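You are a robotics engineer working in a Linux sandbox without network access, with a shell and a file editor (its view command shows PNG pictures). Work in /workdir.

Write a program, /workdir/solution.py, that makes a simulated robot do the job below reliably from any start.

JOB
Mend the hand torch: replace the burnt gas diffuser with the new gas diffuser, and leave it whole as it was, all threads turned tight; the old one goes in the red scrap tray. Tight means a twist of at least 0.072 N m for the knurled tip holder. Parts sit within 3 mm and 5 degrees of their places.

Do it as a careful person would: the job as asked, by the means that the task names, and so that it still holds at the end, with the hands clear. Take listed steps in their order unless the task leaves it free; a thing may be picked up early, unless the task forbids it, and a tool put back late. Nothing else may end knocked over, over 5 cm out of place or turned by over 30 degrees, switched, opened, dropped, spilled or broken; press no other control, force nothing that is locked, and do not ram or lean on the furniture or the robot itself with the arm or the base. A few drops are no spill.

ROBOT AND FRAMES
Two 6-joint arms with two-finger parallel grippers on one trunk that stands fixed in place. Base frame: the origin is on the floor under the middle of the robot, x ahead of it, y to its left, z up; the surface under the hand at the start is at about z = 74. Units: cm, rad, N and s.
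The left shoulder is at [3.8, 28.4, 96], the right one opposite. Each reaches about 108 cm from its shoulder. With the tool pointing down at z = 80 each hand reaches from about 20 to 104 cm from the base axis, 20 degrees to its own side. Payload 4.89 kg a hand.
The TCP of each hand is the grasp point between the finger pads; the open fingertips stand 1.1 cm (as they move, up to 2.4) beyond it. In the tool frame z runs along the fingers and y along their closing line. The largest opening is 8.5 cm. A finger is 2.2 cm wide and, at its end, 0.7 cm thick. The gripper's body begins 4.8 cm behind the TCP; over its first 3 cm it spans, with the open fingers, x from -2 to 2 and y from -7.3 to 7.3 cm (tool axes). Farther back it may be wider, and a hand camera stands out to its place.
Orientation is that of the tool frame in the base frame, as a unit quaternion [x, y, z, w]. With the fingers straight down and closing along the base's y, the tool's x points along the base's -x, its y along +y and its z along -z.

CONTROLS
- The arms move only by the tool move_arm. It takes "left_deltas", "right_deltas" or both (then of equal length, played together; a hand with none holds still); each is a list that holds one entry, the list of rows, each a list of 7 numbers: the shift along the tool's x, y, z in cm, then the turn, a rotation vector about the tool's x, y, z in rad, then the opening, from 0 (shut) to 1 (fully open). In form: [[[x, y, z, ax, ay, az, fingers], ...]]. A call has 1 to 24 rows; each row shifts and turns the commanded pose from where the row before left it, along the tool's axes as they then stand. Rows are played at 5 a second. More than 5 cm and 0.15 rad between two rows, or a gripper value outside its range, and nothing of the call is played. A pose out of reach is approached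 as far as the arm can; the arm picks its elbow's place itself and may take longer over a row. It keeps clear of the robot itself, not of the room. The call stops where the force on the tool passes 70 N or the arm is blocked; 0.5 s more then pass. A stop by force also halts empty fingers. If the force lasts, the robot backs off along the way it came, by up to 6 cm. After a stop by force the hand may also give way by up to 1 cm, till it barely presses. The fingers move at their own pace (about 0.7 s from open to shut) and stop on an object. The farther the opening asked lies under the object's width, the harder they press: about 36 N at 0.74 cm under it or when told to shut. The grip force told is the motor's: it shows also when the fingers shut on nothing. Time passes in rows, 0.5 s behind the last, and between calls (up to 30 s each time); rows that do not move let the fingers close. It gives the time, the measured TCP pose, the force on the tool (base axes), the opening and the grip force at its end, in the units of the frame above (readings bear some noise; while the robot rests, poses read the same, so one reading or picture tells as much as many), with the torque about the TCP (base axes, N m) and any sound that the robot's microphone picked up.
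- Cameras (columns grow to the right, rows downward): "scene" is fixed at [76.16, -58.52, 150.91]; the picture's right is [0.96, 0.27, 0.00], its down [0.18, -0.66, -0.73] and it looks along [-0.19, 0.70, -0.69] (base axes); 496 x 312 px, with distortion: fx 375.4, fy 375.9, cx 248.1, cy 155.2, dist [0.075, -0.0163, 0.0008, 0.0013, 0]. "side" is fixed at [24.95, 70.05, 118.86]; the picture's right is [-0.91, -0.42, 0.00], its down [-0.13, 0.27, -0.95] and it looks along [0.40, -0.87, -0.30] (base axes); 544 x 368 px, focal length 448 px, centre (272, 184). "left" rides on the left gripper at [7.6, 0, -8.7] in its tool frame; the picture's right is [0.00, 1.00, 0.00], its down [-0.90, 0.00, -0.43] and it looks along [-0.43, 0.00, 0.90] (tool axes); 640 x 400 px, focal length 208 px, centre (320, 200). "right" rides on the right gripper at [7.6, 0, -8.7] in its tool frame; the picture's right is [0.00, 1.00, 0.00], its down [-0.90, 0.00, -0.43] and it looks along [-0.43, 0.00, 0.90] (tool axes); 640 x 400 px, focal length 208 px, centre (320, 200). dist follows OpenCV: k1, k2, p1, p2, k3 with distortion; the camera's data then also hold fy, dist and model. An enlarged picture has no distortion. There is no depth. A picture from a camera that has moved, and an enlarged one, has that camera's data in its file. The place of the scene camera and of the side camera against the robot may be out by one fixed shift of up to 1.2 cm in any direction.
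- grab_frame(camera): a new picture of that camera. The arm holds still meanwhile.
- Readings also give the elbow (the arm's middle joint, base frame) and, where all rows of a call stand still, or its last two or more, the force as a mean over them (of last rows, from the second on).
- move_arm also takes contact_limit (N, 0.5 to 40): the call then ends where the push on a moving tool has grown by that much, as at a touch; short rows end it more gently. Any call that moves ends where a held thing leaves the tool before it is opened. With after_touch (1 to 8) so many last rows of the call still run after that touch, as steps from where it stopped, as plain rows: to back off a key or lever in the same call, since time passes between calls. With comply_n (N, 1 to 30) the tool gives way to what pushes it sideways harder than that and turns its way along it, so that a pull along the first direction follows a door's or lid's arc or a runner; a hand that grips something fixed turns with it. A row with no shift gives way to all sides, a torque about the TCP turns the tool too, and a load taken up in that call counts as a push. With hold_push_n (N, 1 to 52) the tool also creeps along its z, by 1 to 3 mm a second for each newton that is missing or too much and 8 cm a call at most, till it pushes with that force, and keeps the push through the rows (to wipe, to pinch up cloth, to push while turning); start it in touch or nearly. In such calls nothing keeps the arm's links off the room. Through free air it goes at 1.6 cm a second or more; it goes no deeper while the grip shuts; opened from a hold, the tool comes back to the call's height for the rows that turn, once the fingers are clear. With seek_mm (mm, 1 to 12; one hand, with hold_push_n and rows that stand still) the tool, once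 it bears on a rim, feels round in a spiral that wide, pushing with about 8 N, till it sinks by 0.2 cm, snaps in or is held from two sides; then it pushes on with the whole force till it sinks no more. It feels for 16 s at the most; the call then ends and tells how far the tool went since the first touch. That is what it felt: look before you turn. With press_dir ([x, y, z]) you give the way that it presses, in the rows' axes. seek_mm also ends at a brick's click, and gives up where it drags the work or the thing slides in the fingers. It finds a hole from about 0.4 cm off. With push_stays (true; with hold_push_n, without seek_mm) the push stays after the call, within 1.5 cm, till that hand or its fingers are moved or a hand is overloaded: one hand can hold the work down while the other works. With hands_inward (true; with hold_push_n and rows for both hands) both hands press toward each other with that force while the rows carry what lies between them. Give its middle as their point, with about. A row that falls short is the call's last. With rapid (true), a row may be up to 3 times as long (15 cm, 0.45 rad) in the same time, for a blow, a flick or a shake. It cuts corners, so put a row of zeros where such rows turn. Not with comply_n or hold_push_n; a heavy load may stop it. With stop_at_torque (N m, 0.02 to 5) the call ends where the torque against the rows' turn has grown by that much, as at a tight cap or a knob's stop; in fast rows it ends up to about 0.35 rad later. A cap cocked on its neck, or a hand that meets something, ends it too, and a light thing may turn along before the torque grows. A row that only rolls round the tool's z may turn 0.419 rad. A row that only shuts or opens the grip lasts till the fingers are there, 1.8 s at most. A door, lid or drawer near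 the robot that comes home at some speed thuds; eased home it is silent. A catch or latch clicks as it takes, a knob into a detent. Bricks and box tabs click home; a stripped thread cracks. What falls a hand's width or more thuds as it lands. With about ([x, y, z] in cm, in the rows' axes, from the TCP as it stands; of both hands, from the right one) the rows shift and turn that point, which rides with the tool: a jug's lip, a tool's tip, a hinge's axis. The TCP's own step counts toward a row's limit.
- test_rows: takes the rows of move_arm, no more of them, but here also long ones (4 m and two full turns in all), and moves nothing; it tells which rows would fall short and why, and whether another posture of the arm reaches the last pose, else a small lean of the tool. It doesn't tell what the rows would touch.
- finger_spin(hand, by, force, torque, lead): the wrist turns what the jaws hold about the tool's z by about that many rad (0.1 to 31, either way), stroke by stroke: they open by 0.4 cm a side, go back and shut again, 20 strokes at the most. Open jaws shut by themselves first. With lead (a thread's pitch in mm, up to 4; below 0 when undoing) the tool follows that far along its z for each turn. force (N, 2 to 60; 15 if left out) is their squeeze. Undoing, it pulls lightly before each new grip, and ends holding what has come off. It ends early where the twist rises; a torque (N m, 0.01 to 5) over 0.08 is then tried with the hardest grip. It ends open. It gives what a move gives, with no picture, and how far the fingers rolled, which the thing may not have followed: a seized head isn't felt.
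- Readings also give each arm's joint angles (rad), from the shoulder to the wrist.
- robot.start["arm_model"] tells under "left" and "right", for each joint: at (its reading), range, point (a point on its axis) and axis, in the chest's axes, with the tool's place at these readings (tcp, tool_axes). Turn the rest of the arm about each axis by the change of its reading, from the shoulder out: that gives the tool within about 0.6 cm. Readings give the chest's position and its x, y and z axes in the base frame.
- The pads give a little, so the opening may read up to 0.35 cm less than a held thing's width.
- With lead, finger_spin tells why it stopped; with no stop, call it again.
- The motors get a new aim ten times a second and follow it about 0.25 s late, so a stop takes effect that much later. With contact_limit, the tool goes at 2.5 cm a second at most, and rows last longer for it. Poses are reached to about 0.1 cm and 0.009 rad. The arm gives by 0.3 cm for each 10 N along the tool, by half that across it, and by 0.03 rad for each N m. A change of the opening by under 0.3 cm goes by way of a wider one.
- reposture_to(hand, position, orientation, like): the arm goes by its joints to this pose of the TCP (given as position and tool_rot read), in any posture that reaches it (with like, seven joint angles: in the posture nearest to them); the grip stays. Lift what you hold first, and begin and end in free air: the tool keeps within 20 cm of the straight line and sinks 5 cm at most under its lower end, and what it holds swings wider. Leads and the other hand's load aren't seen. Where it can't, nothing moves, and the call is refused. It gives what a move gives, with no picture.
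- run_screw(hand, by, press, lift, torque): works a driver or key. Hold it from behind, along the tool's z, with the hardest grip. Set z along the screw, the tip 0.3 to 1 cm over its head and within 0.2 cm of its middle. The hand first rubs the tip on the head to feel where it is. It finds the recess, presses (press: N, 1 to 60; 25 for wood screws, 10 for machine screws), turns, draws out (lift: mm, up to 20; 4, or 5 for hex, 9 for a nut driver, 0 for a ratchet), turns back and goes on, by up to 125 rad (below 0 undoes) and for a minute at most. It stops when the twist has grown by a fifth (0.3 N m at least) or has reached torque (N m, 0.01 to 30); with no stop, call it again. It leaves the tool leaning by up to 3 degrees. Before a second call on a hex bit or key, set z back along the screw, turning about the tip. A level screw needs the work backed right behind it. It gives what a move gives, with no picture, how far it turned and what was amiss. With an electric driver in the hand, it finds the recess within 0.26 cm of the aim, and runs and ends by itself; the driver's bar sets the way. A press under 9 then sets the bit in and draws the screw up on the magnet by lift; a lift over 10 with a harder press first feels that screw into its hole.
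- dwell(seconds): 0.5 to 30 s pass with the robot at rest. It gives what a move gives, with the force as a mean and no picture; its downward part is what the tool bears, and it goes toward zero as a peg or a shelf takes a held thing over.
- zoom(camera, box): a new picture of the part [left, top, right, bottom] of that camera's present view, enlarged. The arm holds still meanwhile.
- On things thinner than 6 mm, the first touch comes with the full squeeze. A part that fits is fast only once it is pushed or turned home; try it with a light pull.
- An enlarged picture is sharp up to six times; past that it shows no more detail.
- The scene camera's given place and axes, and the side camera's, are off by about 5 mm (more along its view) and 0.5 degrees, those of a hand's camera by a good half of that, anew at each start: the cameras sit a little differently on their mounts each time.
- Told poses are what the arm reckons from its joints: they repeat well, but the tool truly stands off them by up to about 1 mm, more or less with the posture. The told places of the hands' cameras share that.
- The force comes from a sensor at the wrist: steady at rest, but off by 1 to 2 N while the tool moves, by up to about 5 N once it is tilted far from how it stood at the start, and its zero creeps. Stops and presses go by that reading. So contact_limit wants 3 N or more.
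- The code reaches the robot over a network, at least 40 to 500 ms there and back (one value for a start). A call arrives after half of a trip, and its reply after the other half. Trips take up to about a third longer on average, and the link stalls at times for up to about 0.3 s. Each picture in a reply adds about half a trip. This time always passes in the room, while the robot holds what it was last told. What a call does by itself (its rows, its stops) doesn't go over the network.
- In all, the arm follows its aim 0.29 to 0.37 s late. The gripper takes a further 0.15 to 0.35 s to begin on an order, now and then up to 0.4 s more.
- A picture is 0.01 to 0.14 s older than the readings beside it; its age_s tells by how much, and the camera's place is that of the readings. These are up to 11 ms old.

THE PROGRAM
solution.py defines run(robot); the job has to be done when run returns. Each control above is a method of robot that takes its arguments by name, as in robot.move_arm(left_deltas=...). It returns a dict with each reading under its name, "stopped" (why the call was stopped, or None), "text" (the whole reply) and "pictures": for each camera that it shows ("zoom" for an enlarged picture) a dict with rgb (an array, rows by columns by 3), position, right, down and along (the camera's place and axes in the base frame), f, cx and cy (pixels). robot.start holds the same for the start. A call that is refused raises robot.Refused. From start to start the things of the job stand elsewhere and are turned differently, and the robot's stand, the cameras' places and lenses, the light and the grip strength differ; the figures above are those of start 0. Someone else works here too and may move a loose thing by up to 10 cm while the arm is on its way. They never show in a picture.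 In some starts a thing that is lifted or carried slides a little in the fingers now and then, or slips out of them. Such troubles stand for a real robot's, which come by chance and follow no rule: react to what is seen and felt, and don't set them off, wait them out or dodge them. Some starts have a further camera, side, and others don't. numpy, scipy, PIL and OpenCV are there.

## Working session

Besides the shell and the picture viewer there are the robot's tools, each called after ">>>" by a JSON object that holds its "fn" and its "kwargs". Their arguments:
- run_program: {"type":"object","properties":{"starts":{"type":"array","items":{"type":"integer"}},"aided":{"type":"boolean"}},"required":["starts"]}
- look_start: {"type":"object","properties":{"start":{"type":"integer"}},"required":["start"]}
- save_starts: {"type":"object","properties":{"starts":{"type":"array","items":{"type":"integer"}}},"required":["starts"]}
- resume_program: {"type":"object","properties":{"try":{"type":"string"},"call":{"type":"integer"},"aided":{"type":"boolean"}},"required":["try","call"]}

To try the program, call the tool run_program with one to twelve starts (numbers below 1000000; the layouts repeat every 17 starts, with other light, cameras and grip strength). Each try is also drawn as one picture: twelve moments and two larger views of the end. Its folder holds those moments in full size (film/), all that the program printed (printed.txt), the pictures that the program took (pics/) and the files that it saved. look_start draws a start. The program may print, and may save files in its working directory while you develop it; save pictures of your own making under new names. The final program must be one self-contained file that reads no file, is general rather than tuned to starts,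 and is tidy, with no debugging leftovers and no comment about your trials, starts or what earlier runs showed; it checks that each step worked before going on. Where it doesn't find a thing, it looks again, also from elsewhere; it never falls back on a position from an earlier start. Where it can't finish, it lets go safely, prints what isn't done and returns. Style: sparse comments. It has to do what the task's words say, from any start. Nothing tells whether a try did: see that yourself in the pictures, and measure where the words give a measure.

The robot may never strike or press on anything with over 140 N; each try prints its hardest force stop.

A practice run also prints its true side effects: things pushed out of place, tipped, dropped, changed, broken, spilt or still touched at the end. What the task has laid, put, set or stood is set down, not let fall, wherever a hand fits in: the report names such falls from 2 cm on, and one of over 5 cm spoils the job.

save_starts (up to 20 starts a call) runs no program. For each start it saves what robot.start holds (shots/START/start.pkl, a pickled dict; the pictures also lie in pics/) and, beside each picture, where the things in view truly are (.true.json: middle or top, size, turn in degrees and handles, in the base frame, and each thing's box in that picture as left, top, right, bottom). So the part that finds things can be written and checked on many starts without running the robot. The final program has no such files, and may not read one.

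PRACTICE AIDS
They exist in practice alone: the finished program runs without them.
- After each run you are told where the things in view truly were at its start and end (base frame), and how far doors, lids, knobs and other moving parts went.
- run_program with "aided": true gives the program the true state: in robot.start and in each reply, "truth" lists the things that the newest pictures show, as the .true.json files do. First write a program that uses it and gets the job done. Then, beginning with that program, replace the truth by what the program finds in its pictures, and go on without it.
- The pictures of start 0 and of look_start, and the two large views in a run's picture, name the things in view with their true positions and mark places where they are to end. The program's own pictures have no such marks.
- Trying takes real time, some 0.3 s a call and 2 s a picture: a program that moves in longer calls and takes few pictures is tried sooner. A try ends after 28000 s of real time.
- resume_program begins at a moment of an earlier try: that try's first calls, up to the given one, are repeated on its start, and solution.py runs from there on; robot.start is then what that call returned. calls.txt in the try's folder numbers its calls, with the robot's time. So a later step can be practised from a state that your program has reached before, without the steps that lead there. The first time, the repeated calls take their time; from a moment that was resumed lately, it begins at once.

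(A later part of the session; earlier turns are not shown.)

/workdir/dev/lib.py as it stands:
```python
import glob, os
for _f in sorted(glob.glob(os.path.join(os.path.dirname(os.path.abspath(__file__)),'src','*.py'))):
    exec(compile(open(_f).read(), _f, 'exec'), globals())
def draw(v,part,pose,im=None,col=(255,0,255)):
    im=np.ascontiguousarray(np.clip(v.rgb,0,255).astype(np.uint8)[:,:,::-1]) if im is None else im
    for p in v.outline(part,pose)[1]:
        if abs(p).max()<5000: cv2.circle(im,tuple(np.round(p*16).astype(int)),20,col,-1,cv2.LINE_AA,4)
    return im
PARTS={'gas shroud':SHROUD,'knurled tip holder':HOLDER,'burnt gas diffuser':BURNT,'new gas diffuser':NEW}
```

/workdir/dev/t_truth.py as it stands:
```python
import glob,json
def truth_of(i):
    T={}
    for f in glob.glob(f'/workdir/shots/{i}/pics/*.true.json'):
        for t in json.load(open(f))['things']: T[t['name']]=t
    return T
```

```bash
pkill -f fake.py; cat /tmp/fake4.txt | tail -8; cd /workdir/dev; cat build.sh; ls; wc -l src/*.py; grep -v '^\s*$' ../runs/040_start70003/log.txt 2>/dev/null | cut -c1-200 | head -150
```

```text
1121 ok new gas diffuser [2.41 2.44 1.58] [-0.98  0.19  0.  ] {'the * could not be taken from its top.': 2, 'the * has swung in the fingers.': 5} [] cpu 24
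.. 150
.. 200
.. 250
1268 GIVEUP burnt gas diffuser [2.42 9.44 1.58] [0.25 0.97 0.  ] {'the fingers find no room round the *.': 2} [] cpu 59
1287 GIVEUP tip holder [2.52 7.81 1.44] [-0.75  0.66  0.  ] {'the fingers find no room round the *.': 2} [] cpu 41
.. 300
.. 350
#!/bin/bash
# build.sh [extra files]: the program, with optional development files after it
cd /workdir/dev; cat src/*.py "$@" > ../solution.py; python3 -m py_compile ../solution.py && wc -l ../solution.py
build.sh
c1.py
debug.py
ds.py
e1.py
e10.py
e11.py
e2.py
e3.py
e4.py
e5.py
e6.py
e7.py
e8.py
e9.py
ed.py
ex_base.py
fake.py
held.pkl
layouts.pkl
lib.py
mk_held.py
mk_pairs.py
mk_resume.py
mont.py
p1_vision.py
p1b.py
p1c.py
p2_hand_model.py
pairs.pkl
resume.py
src
src_v15
src_v16
src_v17
src_v17a
src_v18
src_v19
src_v20
src_v21
src_v22
stress.py
t_128.py
t_300.py
t_cal.py
t_col.py
t_dbg.py
t_dbg2.py
t_dims.py
t_fence.py
t_fk.py
t_fk2.py
t_fk3.py
t_geo.py
t_hand.py
t_held.py
t_held2.py
t_holes.py
t_id.py
t_pairs.py
t_plan.py
t_plan2.py
t_plan3.py
t_plan4.py
t_pv.py
t_rest.py
t_route.py
t_run.py
t_spots.py
t_spots2.py
t_survey.py
t_truth.py
t_var.py
tri.py
v15_debug.py
v16_debug.py
vis.py
  151 src/a_parts.py
  141 src/b_view.py
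   79 src/c_find.py
  174 src/d_spot.py
  252 src/e_world.py
  184 src/f_plan.py
  148 src/g_hand.py
  236 src/h_bench.py
  359 src/i_job.py
 1724 total
[0 #0] STEP prepare
[2 #1]   place cradle [60.55 -5.6  74.  ] 91 0.72
[2 #1]   place tray [48.6  6.6 74. ] 269 0.93
[2 #1]   place peg plate [ 50.  -14.4  74. ] 90 0.96
[2 #1]   place leaflet [ 75.35 -13.95  74.  ] -6 0.85
[38 #24] mount 8 [60.46 -5.16 93.24] [ 0.09 -0.34 -0.07] [-9.17  0.37 -4.19] 0.013
[38 #24]   place cradle [60.4  -5.55 74.04] 91 0.69
[38 #24]   place tray [48.75  6.6  74.04] 270 0.91
[38 #24]   place peg plate [ 50.   -14.25  74.04] 90 1.0
[38 #24]   place leaflet [ 75.7  -13.8   74.04] 354 0.79
[38 #24] STEP <lambda>
[49 #26]   look {'cradle': (60.5, -5.2, 91), 'tray': (48.8, 6.6, 270), 'peg plate': (50.0, -14.2, 90), 'leaflet': (75.7, -13.8, 354)}
[49 #27]   identify new gas diffuser [69.75 -6.5  74.04] 0.84 [69.8  -6.63 75.04] [-0.01 -0.    1.  ]
[54 #29]   identify new gas diffuser [69.8  -6.63 74.04] 0.91 [69.73 -6.55 75.04] [-0.01 -0.    1.  ]
[58 #31]  triangulate new gas diffuser 0.89 [69.74 -6.55 75.04] [-0.01  0.    1.  ] truth 
[58 #31] located new gas diffuser [69.74 -6.55 75.04] [0. 0. 1.]
[58 #31] STEP <lambda>
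[71 #38]  grip gas shroud True 2.76 24.4 at [60.47 -5.04 90.41] 0.0 -0.0 held [ 0.02 -0.02  5.17]
[73 #39]      move_arm {'contact_limit': 30} p [60.49 -5.1  91.59] F [-0.3  0.5 -1. ] M [-0.04 -0.02 -0.01] o 2.76  ['heard: pop'] {}
[75 #41]   look {'cradle': (60.5, -5.2, 91), 'tray': (48.8, 6.6, 270), 'peg plate': (50.0, -14.2, 90), 'leaflet': (75.7, -13.8, 354)}
[75 #41]  lower at [ 64.   -20.    74.04] 0.0
[82 #43]  held gas shroud 0.78 prior 0.25 truth  seen [ 64.07 -19.98  82.85] shift [ 0.01 -0.11 -0.  ] axis [-0.    0.01 -1.  ] was [-0.    0.01 -1.  ]
[89 #46]      move_arm {'contact_limit': 5.0} p [ 64.03 -20.    80.47] F [0.1 0.1 0.9] M [-0.08 -0.07  0.  ] o 2.76 stopped in row 3 (right hand): touch [] {}
[89 #46] Trouble: the gas shroud did not come to rest where it should.
[92 #48]   look {'cradle': (60.5, -5.2, 91), 'tray': (48.8, 6.6, 270), 'peg plate': (50.0, -14.2, 90), 'leaflet': (75.7, -13.8, 354)}
[92 #48]  lower at [ 64.   -20.    74.04] 0.0
[96 #50]  held gas shroud 0.91 prior 0.24 truth  seen [ 63.99 -20.07  81.65] shift [ 0.   -0.1   1.24] axis [ 0.01  0.   -1.  ] was [-0.    0.01 -1.  ]
[101 #52]      move_arm {'contact_limit': 5.0} p [ 64.06 -19.98  80.46] F [0.2 0.2 0.6] M [-0.02  0.    0.01] o 2.76 stopped in row 7 (right hand): touch [] {}
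[101 #52]  release ('gas shroud', array([ 64.05, -19.99,  74.05]), array([-0.,  0.,  1.])) F [0.2 0.2 0.6]
[104 #54] STEP <lambda>
[118 #61]  grip tip holder True 1.65 23.3 at [60.49 -5.05 91.49] 0.0 0.0 held [ 0.03 -0.01  2.65]
[184 #62]      finger_spin {'hand': 'right', 'force': 20, 'by': -31, 'lead': -1.25} p [60.51 -5.02 91.77] F [0.2 0.1 0.2] M [-0.01  0.01  0.03] o 2.52  [] {'fingers rolled': -15.533, 'strokes': 6}
[242 #63]      finger_spin {'hand': 'right', 'force': 20, 'by': -31, 'lead': -1.25} p [60.56 -5.04 92.53] F [0.3 0.2 0.1] M [-0.04  0.04 -0.02] o 1.65 it has come off its thread and is still held [] {
[243 #64]  grip tip holder True 1.65 30.6 at [60.56 -5.04 92.52] 2.97 -0.02 held [ 0.03 -0.02  2.64]
[247 #67]   look {'cradle': (60.5, -5.2, 91), 'tray': (48.8, 6.6, 270), 'peg plate': (50.0, -14.2, 90), 'leaflet': (75.7, -13.8, 354)}
[247 #67]  lower at [ 60.   -32.    74.04] 0.0
[258 #70]  held tip holder 0.85 prior 0.33 truth  seen [ 60.21 -32.02  79.3 ] shift [-0.09 -0.13  0.17] axis [ 0.01  0.   -1.  ] was [ 0.    0.01 -1.  ]
[263 #72]      move_arm {'contact_limit': 5.0} p [ 59.99 -32.01  76.71] F [0.1 0.1 0.8] M [-0.01  0.    0.02] o 1.65 stopped in row 8 (right hand): touch [] {}
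[263 #72]  release ('tip holder', array([ 60.03, -32.01,  73.9 ]), array([0., 0., 1.])) F [0.1 0.1 0.8]
[266 #74] STEP scrap
[286 #85]  grip burnt gas diffuser True 1.95 22.2 at [60.43 -5.08 89.55] 0.0 -0.0 held [-0.02 -0.    2.71]
[293 #89]  lower at [48.6   6.85 74.44] 0.0
[295 #91]  held burnt gas diffuser 0.77 prior 0.33 truth  seen [48.58  6.65 78.13] shift [ 0.03 -0.13  0.  ] axis [-0.  0. -1.] was [-0.  0. -1.]
[300 #93]      move_arm {'contact_limit': 5.0} p [48.61  6.86 77.14] F [ 0.4 -0.1  1.1] M [0.04 0.06 0.05] o 1.95 stopped in row 7 (right hand): touch [] {}
[300 #93]  release ('burnt gas diffuser', array([48.61,  6.86, 74.43]), array([0., 0., 1.])) F [ 0.4 -0.1  1.1]
[306 #99]   identify burnt gas diffuser [48.61  6.86 74.44] 0.9 [48.67  6.7  75.43] [-0.01  0.    1.  ]
[309 #101]  triangulate burnt gas diffuser 0.88 [48.64  6.71 75.49] [-0.01  0.01  1.  ] truth 
[309 #101] located burnt gas diffuser [48.64  6.71 75.49] [0. 0. 1.]
[309 #101] STEP fit_diffuser
[312 #103]   identify new gas diffuser [69.74 -6.55 74.04] 0.92 [69.73 -6.55 75.07] [-0.01  0.01  1.  ]
[315 #105]  triangulate new gas diffuser 0.89 [69.73 -6.55 75.04] [-0.01  0.    1.  ] truth 
[315 #105] located new gas diffuser [69.73 -6.55 75.04] [0. 0. 1.]
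[326 #112]  grip new gas diffuser True 1.95 22.9 at [69.79 -6.6  76.69] 0.53 0.0 held [0.02 0.   2.65]
[328 #113]      move_arm {} p [69.77 -6.61 82.72] F [ 0.2  0.  -0.2] M [0.   0.01 0.  ] o 1.08 stopped in row 6 (right hand): the held thing left the tool [] {}
[328 #113] Trouble: the new gas diffuser slipped out of the fingers.
[351 #126]  grip new gas diffuser False 1.08 0.1 at [60.46 -5.12 89.53] -0.0 -0.01 held 
[356 #130]   look {'cradle': (60.5, -5.2, 91), 'tray': (48.6, 6.8, 89), 'peg plate': (50.0, -14.2, 90), 'leaflet': (75.7, -13.8, 354)}
[356 #131]   identify new gas diffuser [70.   -6.75 74.04] 0.93 [69.88 -6.8  75.03] [-0.01  0.    1.  ]
[361 #133]   identify new gas diffuser [69.88 -6.8  74.04] 0.91 [69.79 -6.75 75.05] [-0.01 -0.    1.  ]
[365 #135]  triangulate new gas diffuser 0.91 [69.81 -6.74 75.01] [-0.01  0.    1.  ] truth 
[365 #135] located new gas diffuser [69.81 -6.74 75.01] [0. 0. 1.]
[377 #142]  grip new gas diffuser False 1.08 0.1 at [69.82 -6.78 76.64] 0.52 -0.0 held 
[377 #142] Trouble: the fingers missed the new gas diffuser.
[382 #145]   identify new gas diffuser [69.81 -6.74 74.04] 0.0 [68.02 -5.92 75.02] [ 0.86 -0.5  -0.02]
[384 #147]   look {'cradle': (60.5, -5.2, 91), 'tray': (48.6, 6.8, 89), 'peg plate': (50.0, -14.2, 90), 'leaflet': (75.7, -13.8, 354)}
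[384 #148]   identify new gas diffuser [73.5  -2.25 74.04] 0.9 [73.32 -2.24 75.04] [-0.01 -0.    1.  ]
[389 #150]   identify new gas diffuser [73.32 -2.24 74.04] 0.92 [73.21 -2.19 75.04] [-0.01 -0.    1.  ]
[392 #152]  triangulate new gas diffuser 0.89 [73.22 -2.19 75.05] [-0.01  0.    1.  ] truth 
[392 #152] located new gas diffuser [73.22 -2.19 75.05] [0. 0. 1.]
[401 #157]  grip new gas diffuser True 1.95 23.7 at [73.25 -2.22 76.71] -0.52 0.0 held [ 0.03 -0.    2.67]
[408 #161]  held new gas diffuser 0.73 prior 0.34 truth  seen [60.33 -5.2  92.61] shift [ 0.1  -0.09 -0.  ] axis [ 0.  0. -1.] was [ 0.  0. -1.]
[412 #163]      move_arm {'contact_limit': 5.0} p [60.59 -5.11 91.34] F [-0.2  0.5 -0.1] M [0.09 0.04 0.03] o 1.89 stopped in row 9 (right hand): touch [] {}
[412 #164]  held new gas diffuser 0.74 prior 0.37 truth  seen [60.46 -5.2  89.68] shift [-0.01 -0.1   0.  ] axis [ 0.  0. -1.] was [ 0.  0. -1.]
[421 #165]      move_arm {'hold_push_n': 10, 'seek_mm': 4} p [60.69 -4.95 89.48] F [-0.8 -0.9  1.4] M [0.   0.04 0.02] o 1.83 stopped in row 2 (right hand): it sank and bears again, or is held from tw
[421 #165]  release ('new gas diffuser', array([60.55, -4.97, 86.82]), array([0.01, 0.01, 1.  ])) F [-0.8 -0.9  1.4]
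[429 #172]   confirm new gas diffuser [60.49 -5.11 86.87] [np.float64(0.86), np.float64(0.85)]
[429 #172]   confirm new gas diffuser [60.49 -5.11 86.88] [np.float64(0.86), np.float64(0.85)]
[429 #172]   confirm new gas diffuser [60.49 -5.12 87.46] [np.float64(0.47), np.float64(0.4)]
[429 #172] STEP fit_holder
[433 #174]   identify tip holder [ 60.04 -32.01  74.04] 0.8 [ 59.96 -32.16  76.14] [-0.  0.  1.]
[436 #176]  triangulate tip holder 0.8 [ 59.95 -32.15  76.14] [-0.01  0.    1.  ] truth 
[436 #176] located tip holder [ 59.95 -32.15  76.14] [0. 0. 1.]
[445 #181]  grip tip holder True 1.65 26.1 at [ 60.   -32.17  76.73] -0.0 -0.0 held [ 0.05 -0.    2.68]
[452 #185]  held tip holder 0.79 prior 0.49 truth  seen [60.46 -5.29 94.49] shift [-0.02 -0.06 -0.  ] axis [-0.  0. -1.] was [-0.  0. -1.]
[461 #190]      move_arm {'contact_limit': 5.0} p [60.52 -5.03 92.02] F [0.  0.6 0.8] M [-0.02 -0.03  0.06] o 1.65 stopped in row 5 (right hand): touch [] {}
[461 #190]  release ('tip holder', array([60.49, -5.03, 89.34]), array([0., 0., 1.])) F [0.  0.6 0.8]
[473 #201]  grip tip holder True 1.65 25.3 at [60.48 -5.03 92.03] -0.0 0.0 held [ 0.02 -0.01  2.69]
[536 #202]      finger_spin {'hand': 'right', 'force': 20, 'by': 31, 'lead': 1.25, 'torque': 0.11} p [60.54 -5.   91.66] F [ 0.6 -0.3  0.4] M [0.   0.05 0.02] o 2.52  [] {'fingers rolled': 17.977, 'st
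[581 #203]      finger_spin {'hand': 'right', 'force': 20, 'by': 31, 'lead': 1.25, 'torque': 0.11} p [60.46 -5.08 91.59] F [ 0.8 -0.2  0.9] M [0.01 0.1  0.03] o 2.52 the twist at the wrist rose to the
[581 #203]  release None F [ 0.8 -0.2  0.9]
[590 #210]   confirm tip holder [60.45 -5.15 88.88] [np.float64(0.77), np.float64(0.79)]
[590 #210]   confirm tip holder [60.45 -5.15 88.89] [np.float64(0.77), np.float64(0.8)]
[590 #210]   confirm tip holder [60.44 -5.15 89.36] [np.float64(0.44), np.float64(0.43)]
[590 #210] STEP fit_shroud
[593 #212]   identify gas shroud [ 64.04 -19.98  74.04] 0.87 [ 64.03 -20.15  78.03] [-0.  0.  1.]
[597 #214]  triangulate gas shroud 0.87 [ 64.03 -20.14  78.05] [-0.  0.  1.] truth 
[597 #214] located gas shroud [ 64.03 -20.14  78.05] [0. 0. 1.]
[606 #219]  grip gas shroud True 2.76 24.1 at [ 64.07 -20.13  79.12] 0.0 0.0 held [ 0.03 -0.01  5.07]
[613 #223]  held gas shroud 0.73 prior 0.25 truth  seen [ 60.35  -5.23 101.2 ] shift [ 0.07 -0.11 -0.  ] axis [ 0.  0. -1.] was [ 0.  0. -1.]
[624 #228]      move_arm {'contact_limit': 5.0} p [60.51 -5.16 93.92] F [ 0.  -0.5  1.2] M [0.05 0.01 0.05] o 2.76 stopped in row 21 (right hand): touch [] {}
[624 #229]  held gas shroud 0.76 prior 0.27 truth  seen [60.42 -5.28 92.86] shift [-0.02 -0.12 -0.  ] axis [ 0.  0. -1.] was [ 0.  0. -1.]
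[632 #230]      move_arm {'hold_push_n': 10, 'seek_mm': 4} p [60.52 -5.04 90.33] F [ 0.2 -0.4  1.1] M [0.06 0.   0.05] o 2.76 stopped in row 2 (right hand): it sank and bears again, or is held from tw
[634 #231]      move_arm {'hold_push_n': 20} p [60.59 -5.02 89.91] F [-1.8 -2.1 13.5] M [0.06 0.05 0.07] o 2.76  [] {}
[634 #231]  release ('gas shroud', array([60.54, -5.04, 84.84]), array([-0.01,  0.  ,  1.  ])) F [-1.8 -2.1 13.5]
[642 #238]   confirm gas shroud [60.48 -5.16 85.26] [np.float64(0.77), np.float64(0.87)]
[642 #238]   confirm gas shroud [60.48 -5.16 85.54] [np.float64(0.53), np.float64(0.6)]
[642 #238]   confirm gas shroud [60.48 -5.16 85.69] [np.float64(0.48), np.float64(0.5)]
[642 #238] STEP scrap
[646 #242]   identify burnt gas diffuser [48.64  6.71 74.44] 0.9 [48.63  6.71 75.43] [-0.01  0.    1.  ]
[649 #244]  triangulate burnt gas diffuser 0.88 [48.63  6.71 75.46] [-0.    0.01  1.  ] truth 
[649 #244] located burnt gas diffuser [48.63  6.71 75.46] [0. 0. 1.]
[649 #244] The torch is mended.
[649 #244] STEP <lambda>
[653 #245] cpu 61
```

```bash
cd /workdir/dev; ./build.sh; awk 'length>120' ../solution.py | wc -l; python3 -m pyflakes ../solution.py 2>&1 | head; sed -n 1,560p ../solution.py
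```

```text
1724 ../solution.py
0
python3.13: No module named pyflakes
"""Replace the gas diffuser of a hand torch. Lengths are in cm, places in the base frame."""
from contextlib import suppress
from dataclasses import dataclass
from itertools import islice, product

import cv2
import numpy as np
from scipy.ndimage import binary_dilation, grey_closing
from scipy.optimize import least_squares
from scipy.spatial.transform import Rotation

UP = np.array([0.0, 0.0, 1.0])
BENCH_Z = 74.0
ROOM = np.array([[15.0, -80.0], [120.0, 70.0]])  # the lowest and the highest (x, y) that are looked at


class Mishap(Exception):
    """A step went wrong and may be tried again."""


class GiveUp(Exception):
    """The job cannot be finished."""


def unit(v):
    return v / (np.linalg.norm(v, axis=-1, keepdims=True) + 1e-12)


def distance(a, b):
    return np.linalg.norm(np.subtract(a, b), axis=-1)


def highest(scored):
    """The tuple with the highest score; the score comes first in each."""
    return max(scored, key=lambda item: item[0])


def ranked(scored):
    return sorted(scored, key=lambda item: -item[0])


def turn(rotvec):
    return Rotation.from_rotvec(rotvec).as_matrix()


def heading(angle):
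    return np.array([np.cos(angle), np.sin(angle), 0.0])


def frame_along(axis):
    x = unit(np.cross(np.eye(3)[np.argmin(np.abs(axis))], axis))
    return np.column_stack([x, np.cross(axis, x), axis])


def circle(radius, z=0.0, count=24):
    a = np.linspace(0, 2 * np.pi, count, endpoint=False)
    return np.column_stack([radius * np.cos(a), radius * np.sin(a), z + 0 * a])


# ---------------------------------------------------------------- the parts

@dataclass
class Pose:
    """The middle of a part's foot and the direction from there to its top."""
    foot: np.ndarray
    axis: np.ndarray

    def at(self, h):
        return self.foot + np.multiply.outer(h, self.axis)

    def moved(self, shift):
        return Pose(self.foot + shift, self.axis)

    def swung(self, pivot, rotvec):
        return Pose(pivot + turn(rotvec) @ (self.foot - pivot), turn(rotvec) @ self.axis)


@dataclass
class Band:
    """The heights between which the fingers can take a part, and the opening that is read there."""
    low: float
    high: float
    width: float

    @property
    def middle(self):
        return (self.low + self.high) / 2


@dataclass(eq=False)
class Part:
    """A turned part of the torch head."""
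    name: str
    colour: str
    profile: list   # (height, radius) from the bore at the foot round to the top
    creases: tuple  # the corners of the profile that show as lines
    bands: list     # the best one first
    seat: float     # the height of its foot over the bench when it is fitted

    def __post_init__(self):
        self.length = self.profile[-1][0]
        self.radius = max(r for _, r in self.profile)
        self.band, self.width = self.bands[0], self.bands[0].width

    def radius_at(self, h):
        return np.interp(h, *zip(*self.profile[1:-1]))

    def middle(self, pose):
        return pose.at(self.length / 2)

    def outline(self, eye):
        """Edge points and their tangents as seen from eye, in the part's own frame."""
        points, tangents = [], []
        steps = np.diff(self.profile, axis=0)
        for index, (h, r) in enumerate(self.profile):
            rim = circle(r, h, int(14 + 26 * r))
            out = unit(rim * [1, 1, 0])
            facing = np.array([((dh * out - dr * UP) * (eye - rim)).sum(axis=1) > 0
                               for dh, dr in steps[max(index - 1, 0):index + 1]])
            shown = facing.any(axis=0) & ((index in self.creases) | ~facing.all(axis=0))
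            points.append(rim[shown])
            tangents.append(np.cross(UP, out[shown]))
        reach, bearing = np.hypot(eye[0], eye[1]) + 1e-9, np.arctan2(eye[1], eye[0])
        for (h0, r0), (dh, dr) in zip(self.profile, steps):
            count, slope = int(dh / 0.15), dr / max(dh, 1e-6)
            graze = (r0 + slope * (eye[2] - h0)) / reach
            if count and abs(graze) < 1:
                h = (np.arange(count) + 0.5) / count * dh
                for side in (-1, 1):
                    out = heading(bearing + side * np.arccos(graze))
                    points.append(np.outer(r0 + slope * h, out) + np.outer(h0 + h, UP))
                    tangents.append(np.tile(unit(slope * out + UP), (count, 1)))
        points, tangents = np.vstack(points), np.vstack(tangents)
        rays = points + np.geomspace(0.08, 8, 16)[:, None, None] * unit(eye - points)
        h, r = rays[..., 2], np.hypot(rays[..., 0], rays[..., 1])
        hidden = ((h > 0.01) & (h < self.length - 0.01) & (r < self.radius_at(h) - 0.02)).any(axis=0)
        return points[~hidden], tangents[~hidden]


SHROUD = Part("gas shroud", "pale", [(0, 1.14), (0, 1.36), (5.8, 1.36), (8, 1.05), (8, 0.785)],
              creases=(0, 1, 3, 4), bands=[Band(2.9, 5.8, 2.76), Band(0.2, 2.9, 2.76)], seat=11.2)
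HOLDER = Part("tip holder", "brass",
              [(0, 0.43), (0, 0.84), (1.53, 0.84), (1.96, 0.48), (1.96, 0.39), (3.47, 0.39), (4.18, 0.22), (4.18, 0)],
              creases=(0, 1, 2, 6), bands=[Band(0.25, 1.53, 1.62), Band(2.2, 3.47, 0.76)], seat=14.8)
DIFFUSER = dict(profile=[(0, 0.45), (0, 0.92), (0.06, 0.98), (1.94, 0.98), (2, 0.92), (2, 0.45)],
                creases=(0, 5), bands=[Band(0.35, 2.0, 1.95)], seat=12.8)
NEW = Part("new gas diffuser", "pale", **DIFFUSER)
BURNT = Part("burnt gas diffuser", "brown", **DIFFUSER)
STUD_TOP = 15.7
MOUTH_HEIGHT = SHROUD.seat + SHROUD.length
MOUTH_RADIUS = SHROUD.profile[-1][1]


# ---------------------------------------------------------------- pictures

class View:
    """A picture with its camera; mount is a hand camera's offset from its told place."""

    def __init__(self, picture, mount=np.zeros(6), gain=None):
        self.f = picture["f"]
        self.centre = np.array([picture["cx"], picture["cy"]]) - 0.5
        axes = np.column_stack([picture[k] for k in ("right", "down", "along")])
        self.told = np.array(picture["position"], float), Rotation.from_matrix(axes).as_matrix()
        self.set_mount(mount)
        raw = np.asarray(picture["rgb"], np.float32)
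        self.gain = self.white_balance(raw) if gain is None else gain
        self.rgb = np.minimum(raw * self.gain, 255 * self.gain.min()).astype(np.float32)
        self.tone = np.sqrt(self.rgb + 10)
        self.masks = {}

    def set_mount(self, mount):
        position, axes = self.told
        self.eye, self.axes = position + axes @ mount[:3], axes @ turn(mount[3:])

    def white_balance(self, raw):
        """The gain that gives the bench its usual green."""
        spots = np.stack(np.meshgrid(np.arange(40, 80), np.arange(-30, 25), [BENCH_Z]), axis=-1)
        r, g, b = colours = self.sample(raw, spots).reshape(-1, 3).T
        green = (g > 1.05 * r) & (g > 0.95 * b) & (g > 30)
        return [110, 140, 120] / np.median(colours[:, green], axis=1) if green.any() else np.ones(3)

    def mask(self, colour):
        if not self.masks:
            smooth = cv2.GaussianBlur(self.rgb, (0, 0), 0.6)
            hue, sat, val = cv2.split(cv2.cvtColor(smooth / 255, cv2.COLOR_RGB2HSV))
            green = (2 * smooth[..., 1] > 1.12 * (smooth[..., 0] + smooth[..., 2])) & (hue > 90) & (hue < 180)
            self.masks = {name: mask.astype(np.float32) for name, mask in dict(
                bench=green & (val > 0.2),
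                grey=(~green & (sat < 0.25)) | (val < 0.2),
                white=~green & (sat < 0.25) & (val > 0.6),
                pale=~green & (sat < 0.25) & (val > 0.28),
                red=((hue < 10) | (hue > 340)) & (sat > 0.25) & (val > 0.3),
                orange=(hue > 10) & (hue < 28) & (sat > 0.35) & (val > 0.55),
                brass=(hue > 15) & (hue < 70) & (sat > 0.3) & (val > 0.2),
                brown=(hue > 10) & (hue < 50) & (sat > 0.25) & (val > 0.12) & (val < 0.7),
                blue=(hue > 195) & (hue < 240) & (sat > 0.3) & (val > 0.3)).items()}
        return self.masks[colour]

    def project(self, points):
        local = (points - self.eye) @ self.axes
        return self.centre + self.f * local[..., :2] / np.maximum(local[..., 2:], 1e-3)

    def on_level(self, pixels, z):
        flat = (np.asarray(pixels, float) - self.centre) / self.f
        rays = np.concatenate([flat, np.ones_like(flat[..., :1])], axis=-1) @ self.axes.T
        return self.eye + rays * (z - self.eye[2]) / np.minimum(rays[..., 2:], -1e-3)

    def sample(self, image, points):
        """The values of an image at points of the room; 0 outside the picture."""
        pixels = self.project(points).astype(np.float32)
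        values = cv2.remap(image, pixels.reshape(len(pixels), -1, 2), None, cv2.INTER_LINEAR)
        return values.reshape(pixels.shape[:-1] + image.shape[2:])

    def px_per_cm(self, point):
        return self.f / max((point - self.eye) @ self.axes[:, 2], 1.0)

    def shows(self, pixels, margin=2):
        size = np.array(self.rgb.shape[1::-1])
        return ((pixels > margin) & (pixels < size - 1 - margin)).all(axis=-1)

    def outline(self, part, pose):
        """The part's edge points, their pixels and the normals there."""
        frame = frame_along(pose.axis)
        local, tangents = part.outline((self.eye - pose.foot) @ frame)
        points = pose.foot + local @ frame.T
        pixels = self.project(points)
        along = unit(self.project(points + 0.01 * tangents @ frame.T) - pixels)
        return points, pixels, along[:, ::-1] * [1, -1]

    def edge_offsets(self, pixels, normals, reach):
        """The distance along each normal to the best edge nearby, and that edge's contrast."""
        span = int(np.ceil(reach)) + 3
        steps = np.arange(-span, span + 1.0)
        across = normals[:, ::-1] * [1, -1]
        grid = (pixels[:, None, None] + steps[:, None, None] * normals[:, None, None]
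                + np.arange(-2.0, 3)[:, None] * across[:, None, None]).astype(np.float32)
        lines = cv2.remap(self.tone, grid.reshape(len(pixels), -1, 2), None, cv2.INTER_LINEAR,
                          borderMode=cv2.BORDER_REPLICATE).reshape(*grid.shape[:3], 3).mean(axis=2)
        slope = np.linalg.norm(2 * (lines[:, 3:-1] - lines[:, 1:-3]) + lines[:, 4:] - lines[:, :-4], axis=-1) / 6
        steps, mid = steps[3:-3], slope[:, 1:-1]
        peaks = (mid >= slope[:, :-2]) & (mid >= slope[:, 2:])
        best = np.argmax(peaks * mid / (mid + 1.0) * np.exp(-(steps / reach) ** 2), axis=1)
        rows = np.arange(len(pixels))
        before, peak, after = (slope[rows, best + k] for k in range(3))
        fine = 0.5 * (before - after) / np.minimum(before - 2 * peak + after, -1e-6)
        return steps[best] + np.clip(fine, -0.5, 0.5), peak * peaks[rows, best]


def find_edges(view, part, pose, reach_cm):
    """The part's edge points with the pixels found for them, normals, weights and pixels per cm."""
    points, pixels, normals = view.outline(part, pose)
    scale = view.px_per_cm(part.middle(pose))
    offsets, contrast = view.edge_offsets(pixels, normals, max(reach_cm * scale, 2.0))
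    weights = view.shows(pixels) * contrast ** 2 / (contrast ** 2 + 0.25 ** 2)
    return points, pixels + offsets[:, None] * normals, normals, weights, scale


def edge_hits(view, part, pose):
    """The part's edge points, and how well each lies on an edge of the picture."""
    points, pixels, normals, weights, scale = find_edges(view, part, pose, 0.08)
    miss = ((view.project(points) - pixels) * normals).sum(axis=1) / max(0.05 * scale, 1.2)
    return points, weights * np.exp(-miss ** 2)


def edge_support(view, part, pose):
    return edge_hits(view, part, pose)[1].mean()


def fit_edges(views, part, start, shifts, swings, reaches=(0.3, 0.2, 0.12, 0.08, 0.06)):
    """Fit a pose to the edges. It may move by multiples of the vectors in shifts and swings."""
    shifts, swings = np.reshape(shifts, (-1, 3)), np.reshape(swings, (-1, 3))

    def model(x):
        axis = turn(x[len(shifts):] @ swings) @ start.axis
        return Pose(part.middle(start) + x[:len(shifts)] @ shifts - part.length / 2 * axis, axis)

    def residuals(x):
        moved = model(x)
        swing = turn(np.cross(pose.axis, moved.axis))
        misses = []
        for view, (points, pixels, normals, weights, scale) in zip(views, found):
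            shown = view.project(moved.foot + (points - pose.foot) @ swing.T)
            miss = ((shown - pixels) * normals).sum(axis=1) / scale / (reach / 3)
            misses.append(np.sqrt(weights * np.log1p(miss ** 2)) * np.sign(miss))
        return np.concatenate(misses + [x])

    best = np.zeros(len(shifts) + len(swings))
    for reach in reaches:
        pose = model(best)
        found = [find_edges(view, part, pose, reach) for view in views]
        best = least_squares(residuals, best, max_nfev=8).x
    return model(best)


# ---------------------------------------------------------------- finding the furniture

def oblong(u0, u1, w0, w1, h, count=6):
    """Points along the sides of an oblong at the height h; the side at u1 comes last."""
    corners = np.array([[u1, w1, h], [u0, w1, h], [u0, w0, h], [u1, w0, h], [u1, w1, h]])
    return np.vstack([np.linspace(a, b, count, endpoint=False) for a, b in zip(corners, corners[1:])])


def on_leaflet(points):
    """Fold flat points up onto the leaflet's sloping face."""
    return np.outer(points[:, 0], LEAFLET_FACE) + points * [0, 1, 0]


LEAFLET_FACE = unit(np.array([13.2, 0, 26.5]))

# Each pattern lists (colour, weight, points); the points' first axis is the thing's heading.
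CRADLE = [("white", 1, oblong(-3.5, 18.5, -3.5, 3.5, 0.6, 8)), ("bench", 1, oblong(-4.6, 19.6, -4.6, 4.6, 0.3, 8)),
          ("orange", 1, oblong(4.4, 5.6, -1.5, 1.5, 9.5, 2)), ("orange", 1, oblong(14.4, 15.6, -2.5, 2.5, 7.4, 2)),
          ("red", 1, oblong(10, 13, -1.3, 1.3, 6.5, 2))]
TRAY = [("red", 1, oblong(-4, 4, -2.5, 2.5, 0.5, 3)), ("red", 1, oblong(-5.7, 5.7, -4.2, 4.2, 2.5)),
        ("red", -1, oblong(-6.6, 6.6, -5.1, 5.1, 2.5)), ("bench", 0.5, oblong(-7.5, 7.5, -6, 6, 0, 3))]
PEG_PLATE = [("blue", 1, oblong(-8.6, 8.6, -2.1, 2.1, 0.8)), ("blue", 0.5, oblong(-7.5, 4, -1, 1, 0.8, 4)),
             ("blue", -1, oblong(-9.5, 9.5, -3, 3, 0.8)), ("blue", -0.2, circle(0.7, 2.8, 8) + [6, 0, 0])]
LEAFLET = [("white", 2, on_leaflet(oblong(0.6, 14, -20.4, 20.4, 0, 12))),
           ("white", -1, on_leaflet(oblong(-0.8, 14, -21.8, 21.8, 0, 12)[:36])),
           ("bench", 0.5, np.linspace([-1.2, -20, 0], [-1.2, 20, 0], 12))]


@dataclass
class Place:
    """Where a thing stands on the bench."""
    origin: np.ndarray
    yaw: float

    def to_base(self, points):
        return self.origin + np.asarray(points, float) @ turn(self.yaw * UP).T


def level_grid(z, step):
    x, y = np.meshgrid(np.arange(*ROOM[:, 0], step), np.arange(*ROOM[:, 1], step))
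    return np.stack([x, y, z + 0 * x], axis=-1)


def bench_corners(views, level):
    """The lowest and the highest (x, y) of the bench top."""
    green = np.max([view.sample(view.mask("bench"), level_grid(level, 1.0)) for view in views], axis=0) > 0.5
    green = cv2.morphologyEx(green.astype(np.uint8), cv2.MORPH_OPEN, np.ones((5, 5), np.uint8))
    patches = cv2.findContours(green, cv2.RETR_EXTERNAL, cv2.CHAIN_APPROX_SIMPLE)[0]
    if not patches:
        raise Mishap("the bench was not seen")
    rim = max(patches, key=cv2.contourArea)[:, 0]
    return ROOM[0] + [rim.min(axis=0), rim.max(axis=0)]


def pattern_scores(views, pattern, places, level, blur_cm):
    """How well each (x, y, yaw) of places fits the pictures, up to 1."""
    scores = np.zeros(len(places))
    for view, (colour, weight, points) in product(views, pattern):
        mask = cv2.GaussianBlur(view.mask(colour), (0, 0), blur_cm * view.f / (view.eye[2] - level))
        u, w, h = points.T
        for k in range(0, len(places), 10000):
            x, y, yaw = places[k:k + 10000].T[:, :, None]
            cos, sin = np.cos(yaw), np.sin(yaw)
            spots = np.stack([x + u * cos - w * sin, y + u * sin + w * cos, level + h + 0 * x], axis=-1)
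            scores[k:k + 10000] += weight * view.sample(mask, spots).mean(axis=1)
    return scores / len(views) / sum(max(weight, 0) for _, weight, _ in pattern)


def find_place(views, pattern, level):
    """The place on the bench that fits a pattern best, and its score."""
    places = np.array(list(product(np.arange(26, 104, 2.0), np.arange(-50, 50, 2.0), np.radians(range(0, 360, 10)))))
    steps = np.array(list(product((-1, 0, 1), repeat=3))) * [1, 1, 0.08]
    for step, keep in ((1.0, 150), (0.6, 80), (0.4, 40), (0.25, 20), (0.15, 5), (0.1, 1)):
        scores = pattern_scores(views, pattern, places, level, step)
        best = places[np.argsort(-scores)[:keep]]
        places = np.unique((best[:, None] + step * steps).reshape(-1, 3).round(4), axis=0)
    return Place(np.array([*best[0, :2], level]), best[0, 2]), float(scores.max())


# ---------------------------------------------------------------- finding the parts

def mouth_rim(view, guess):
    """Pixels on the rim of the shroud's dark mouth, or None."""
    grey = cv2.GaussianBlur(view.rgb.mean(axis=2), (0, 0), 1.2)
    scale = view.px_per_cm(guess)
    best_error, rim = 0.04, None
    for level in np.geomspace(25, 130, 14):
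        for contour in cv2.findContours((grey < level).astype(np.uint8), cv2.RETR_LIST, cv2.CHAIN_APPROX_NONE)[0]:
            pixels = contour[:, 0].astype(float)
            if not 3 * scale < len(pixels) < 12 * scale:
                continue
            flat = view.on_level(pixels, guess[2])[:, :2]
            centre = cv2.fitEllipse(flat.astype(np.float32))[0]
            radii = distance(flat, centre)
            error = radii.std() + 0.1 * abs(radii.mean() - MOUTH_RADIUS)
            dark_inside = cv2.contourArea(contour, oriented=True) < 0
            if error < best_error and dark_inside and distance(centre, guess[:2]) < 3:
                best_error, rim = error, pixels
    if rim is None:
        return None
    normals = unit(np.roll(rim, 5, axis=0) - np.roll(rim, -5, axis=0))[:, ::-1] * [1, -1]
    pick = np.linspace(0, len(rim) - 1, 40).astype(int)
    return rim[pick] + view.edge_offsets(rim[pick], normals[pick], 3.0)[0][:, None] * normals[pick]


def solve_mount(sights, guess):
    """The mouth's place and the camera's mount from (view, rim) pairs, and the misfit that is left."""
    def misses(x):
        found = []
        for view, rim in sights:
            view.set_mount(x[4:])
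            found.append(distance(view.on_level(rim, x[2])[:, :2], x[:2]) - x[3])
        return np.concatenate(found)

    spread = np.array([0.3, 0.3, 0.3, 0.005, 0.005, 0.005])
    start = np.concatenate([guess, [MOUTH_RADIUS], np.zeros(6)])
    x = least_squares(lambda x: np.concatenate([misses(x) / 0.06, x[4:] / spread]), start,
                      loss="soft_l1", x_scale=np.concatenate([np.full(4, 0.3), spread])).x
    return x[:3], x[4:], float(np.sqrt(np.mean(misses(x) ** 2)))


def blobs(view, mask, z, size):
    """The points of a level where a patch of a mask, about size cm long, stands out, and how clearly."""
    grid = level_grid(z, 0.25)
    flat = view.sample(mask, grid)
    score = cv2.GaussianBlur(flat, (0, 0), 2.5) - cv2.GaussianBlur(flat, (0, 0), 5 * size)
    peaks = (score > 0.12) & (score == cv2.dilate(score, np.ones((15, 15), np.uint8)))
    return grid[peaks], score[peaks]


def likely_points(view, part, level, solids):
    """Where a picture may show a part beside the known solids, likeliest first."""
    unknown = np.ones(view.rgb.shape[:2], np.float32)
    for solid in solids:
        cv2.fillConvexPoly(unknown, cv2.convexHull(view.project(solid.corners).round().astype(np.int32)), 0)
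    points, scores = blobs(view, unknown * view.mask(part.colour), level + 1.2, part.length)
    if part is SHROUD:  # standing, it mirrors the bench but for its mouth
        mouths, clear = blobs(view, unknown * view.mask("grey"), level + part.length, 2.0)
        points, scores = np.vstack([points, mouths]), np.concatenate([scores, clear])
    return points[np.argsort(-scores)]


def resting_poses(part, spot):
    """The ways in which a part may stand or lie on a spot."""
    poses = [Pose(spot, UP)]
    if part is SHROUD:
        poses.append(Pose(spot + part.length * UP, -UP))
    count, slopes = {SHROUD: (60, [0, -0.25, 0.25]), HOLDER: (36, [0, -0.2, -0.55, 0.35])}.get(part, (24, [0]))
    for angle, slope in product(np.arange(count) * 2 * np.pi / count, slopes):
        axis = unit(heading(angle) + slope * UP)
        rise = max(part.radius, part.radius_at(part.length) - part.length * axis[2])
        poses.append(Pose(spot + rise * UP - part.length / 2 * axis * [1, 1, 0], axis))
    return poses


def match_outline(view, part, poses, reach_cm, keep):
    """Slide each trial pose over the picture; the best ones, moved on their level."""
    scale = view.px_per_cm(part.middle(poses[0]))
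    shrink = min(1.0, 16 / scale)
    small = cv2.resize(view.tone, None, fx=shrink, fy=shrink, interpolation=cv2.INTER_AREA)
    sharp = cv2.GaussianBlur(small, (0, 0), 0.7) - cv2.GaussianBlur(small, (0, 0), 1.4)
    gy, gx = np.gradient(sharp, axis=(0, 1))
    xx, yy, xy = (cv2.GaussianBlur(g.sum(axis=2), (0, 0), 0.8) for g in (gx * gx, gy * gy, gx * gy))
    slide = int(reach_cm * scale * shrink) + 1
    grain = np.pad((xx - yy + 2j * xy) / (xx + yy + 0.005), 2 * slide)
    windows = np.lib.stride_tricks.sliding_window_view(grain, (2 * slide + 1, 2 * slide + 1))
    found = []
    for pose in poses:
        _, pixels, normals = view.outline(part, pose)
        cells = np.round((pixels + 0.5) * shrink - 0.5).astype(int) + slide
        inside = ((cells >= 0) & (cells < windows.shape[1::-1])).all(axis=1)
        phase = (normals[inside, 0] - 1j * normals[inside, 1]) ** 2
        score = np.tensordot(phase, windows[cells[inside, 1], cells[inside, 0]], 1).real / len(cells)
        row, column = np.unravel_index(np.argmax(score), score.shape)
        middle = part.middle(pose)
        moved = view.on_level(view.project(middle) + (np.array([column, row]) - slide) / shrink, middle[2])
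        found.append((score[row, column], pose.moved(moved - middle)))
    return [pose for _, pose in ranked(found)[:keep]]


def refine(views, part, pose):
    lean = 0.01 if abs(pose.axis[2]) > 0.995 else 0.12
    shifts = np.diag([0.5, 0.5, 0.5 if len(views) > 1 else 0.05])
    return fit_edges(views, part, pose, shifts, lean * frame_along(pose.axis).T[:2])


def ring_on(view, pose, h, radius):
    """Points round a part's axis, and which of them face the camera."""
    out = circle(1, count=60) @ frame_along(pose.axis).T
    points = pose.at(h) + radius * out
    return points, (out * unit(view.eye - points)).sum(axis=1) > 0.15


def likeness(view, part, pose):
    """How much the picture looks like the part in this pose; 0 if the colours are wrong."""
    points, hits = edge_hits(view, part, pose)
    heights = (points - pose.foot) @ pose.axis / part.length
    if part in (NEW, SHROUD) and abs(pose.axis[2]) > 0.9:
        (end, inner), (_, outer) = part.profile[:-3:-1] if pose.axis[2] > 0 else part.profile[:2]
        bore, face = (view.sample(view.rgb, ring_on(view, pose, end, r)[0][None]).mean()
                      for r in (0.65 * inner, (inner + outer) / 2))
        if bore > 0.8 * face:
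            return 0.0
        if part is SHROUD:
            return 0.9 * hits[np.abs(heights - end / part.length) < 0.005].mean()
    body = np.vstack([ring_on(view, pose, h, 0.7 * part.radius_at(h))[0] for h in np.linspace(0.2, part.length, 8)])
    if view.sample(view.mask(part.colour), body[None]).mean() < 0.3:
        return 0.0
    left = (points - pose.foot) @ np.cross(pose.axis, view.eye - pose.foot) > 0
    sides = (heights < 0.15, heights > 0.85, left, ~left)
    return (2 * hits.mean() + min(hits[side].mean() for side in sides if side.sum() > 4)) / 3


def identify(view, part, spot, reach_cm=2.0):
    """(likeness, pose) for the ways in which a part may rest near a spot, best first."""
    poses = [refine([view], part, pose) for pose in match_outline(view, part, resting_poses(part, spot), reach_cm, 5)]
    return ranked((likeness(view, part, pose), pose) for pose in poses)


def triangulate(views, part, matches):
    """(likeness, pose) that fits two views best, from the matches that were found in the first."""
    poses, fits = [pose for _, pose in matches[:3]], []
    for pose in poses + [Pose(poses[0].at(part.length), -poses[0].axis)] * (part is SHROUD):
        ray = views[0].eye - part.middle(pose)
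        slid = [pose.moved(ray * rise / ray[2]) for rise in np.arange(-0.9, 2.0, 0.15)]
        fit = refine(views, part, max(slid, key=lambda trial: edge_support(views[1], part, trial)))
        fits.append((np.mean([likeness(view, part, fit) for view in views]), fit))
    return highest(fits)


def right_way_up(views, part, pose):
    """A diffuser's gas holes lie nearer to its top than to its foot."""
    darkness = np.zeros(2)
    for view, (index, h) in product(views, enumerate((0.8, 1.2))):
        points, facing = ring_on(view, pose, h, part.radius)
        if facing.sum() > 8:
            grey = view.sample(view.rgb, points[facing][None])[0].mean(axis=1)
            darkness[index] += np.mean(1 - grey / np.maximum(grey_closing(grey, 7), 1))
    return Pose(pose.at(part.length), -pose.axis) if darkness[0] > 1.5 * darkness[1] + 0.01 else pose


def fit_held(view, part, pose, tool_axes):
    """The pose of a part between the fingers; it counts as slid or swung only if that fits clearly better."""
    x, y, _ = tool_axes.T
    slid = [pose.moved(-drop * UP) for drop in np.arange(-0.4 * part.length, 0.3 + 0.5 * part.length, 0.25)]
    swung = [trial.swung(trial.at(part.band.middle), k * 0.08 * y) for trial, k in product(slid, range(-5, 6))]
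    fits = [(0.12, fit_edges([view], part, pose, [0.1 * x, 0.05 * y], [], (0.15, 0.1, 0.06)))]
    for bonus, swing, trials in ((0, 0.005, slid), (-0.08, 0.05, match_outline(view, part, swung, 0.1, 8))):
        fits += [(bonus, fit_edges([view], part, trial, [0.05 * x, 0.1 * y, 0.3 * UP], [swing * y, 0.02 * x]))
                 for trial in trials]
    return highest((bonus + edge_support(view, part, fit), fit) for bonus, fit in fits)[1]


# ---------------------------------------------------------------- what is in the way

@dataclass
class Solid:
    """A box, grown by a radius."""
    centre: np.ndarray
    axes: np.ndarray
    half: np.ndarray
    radius: float = 0.0

    @property
    def corners(self):
        signs = np.array(list(product((-1, 1), repeat=3)))
```

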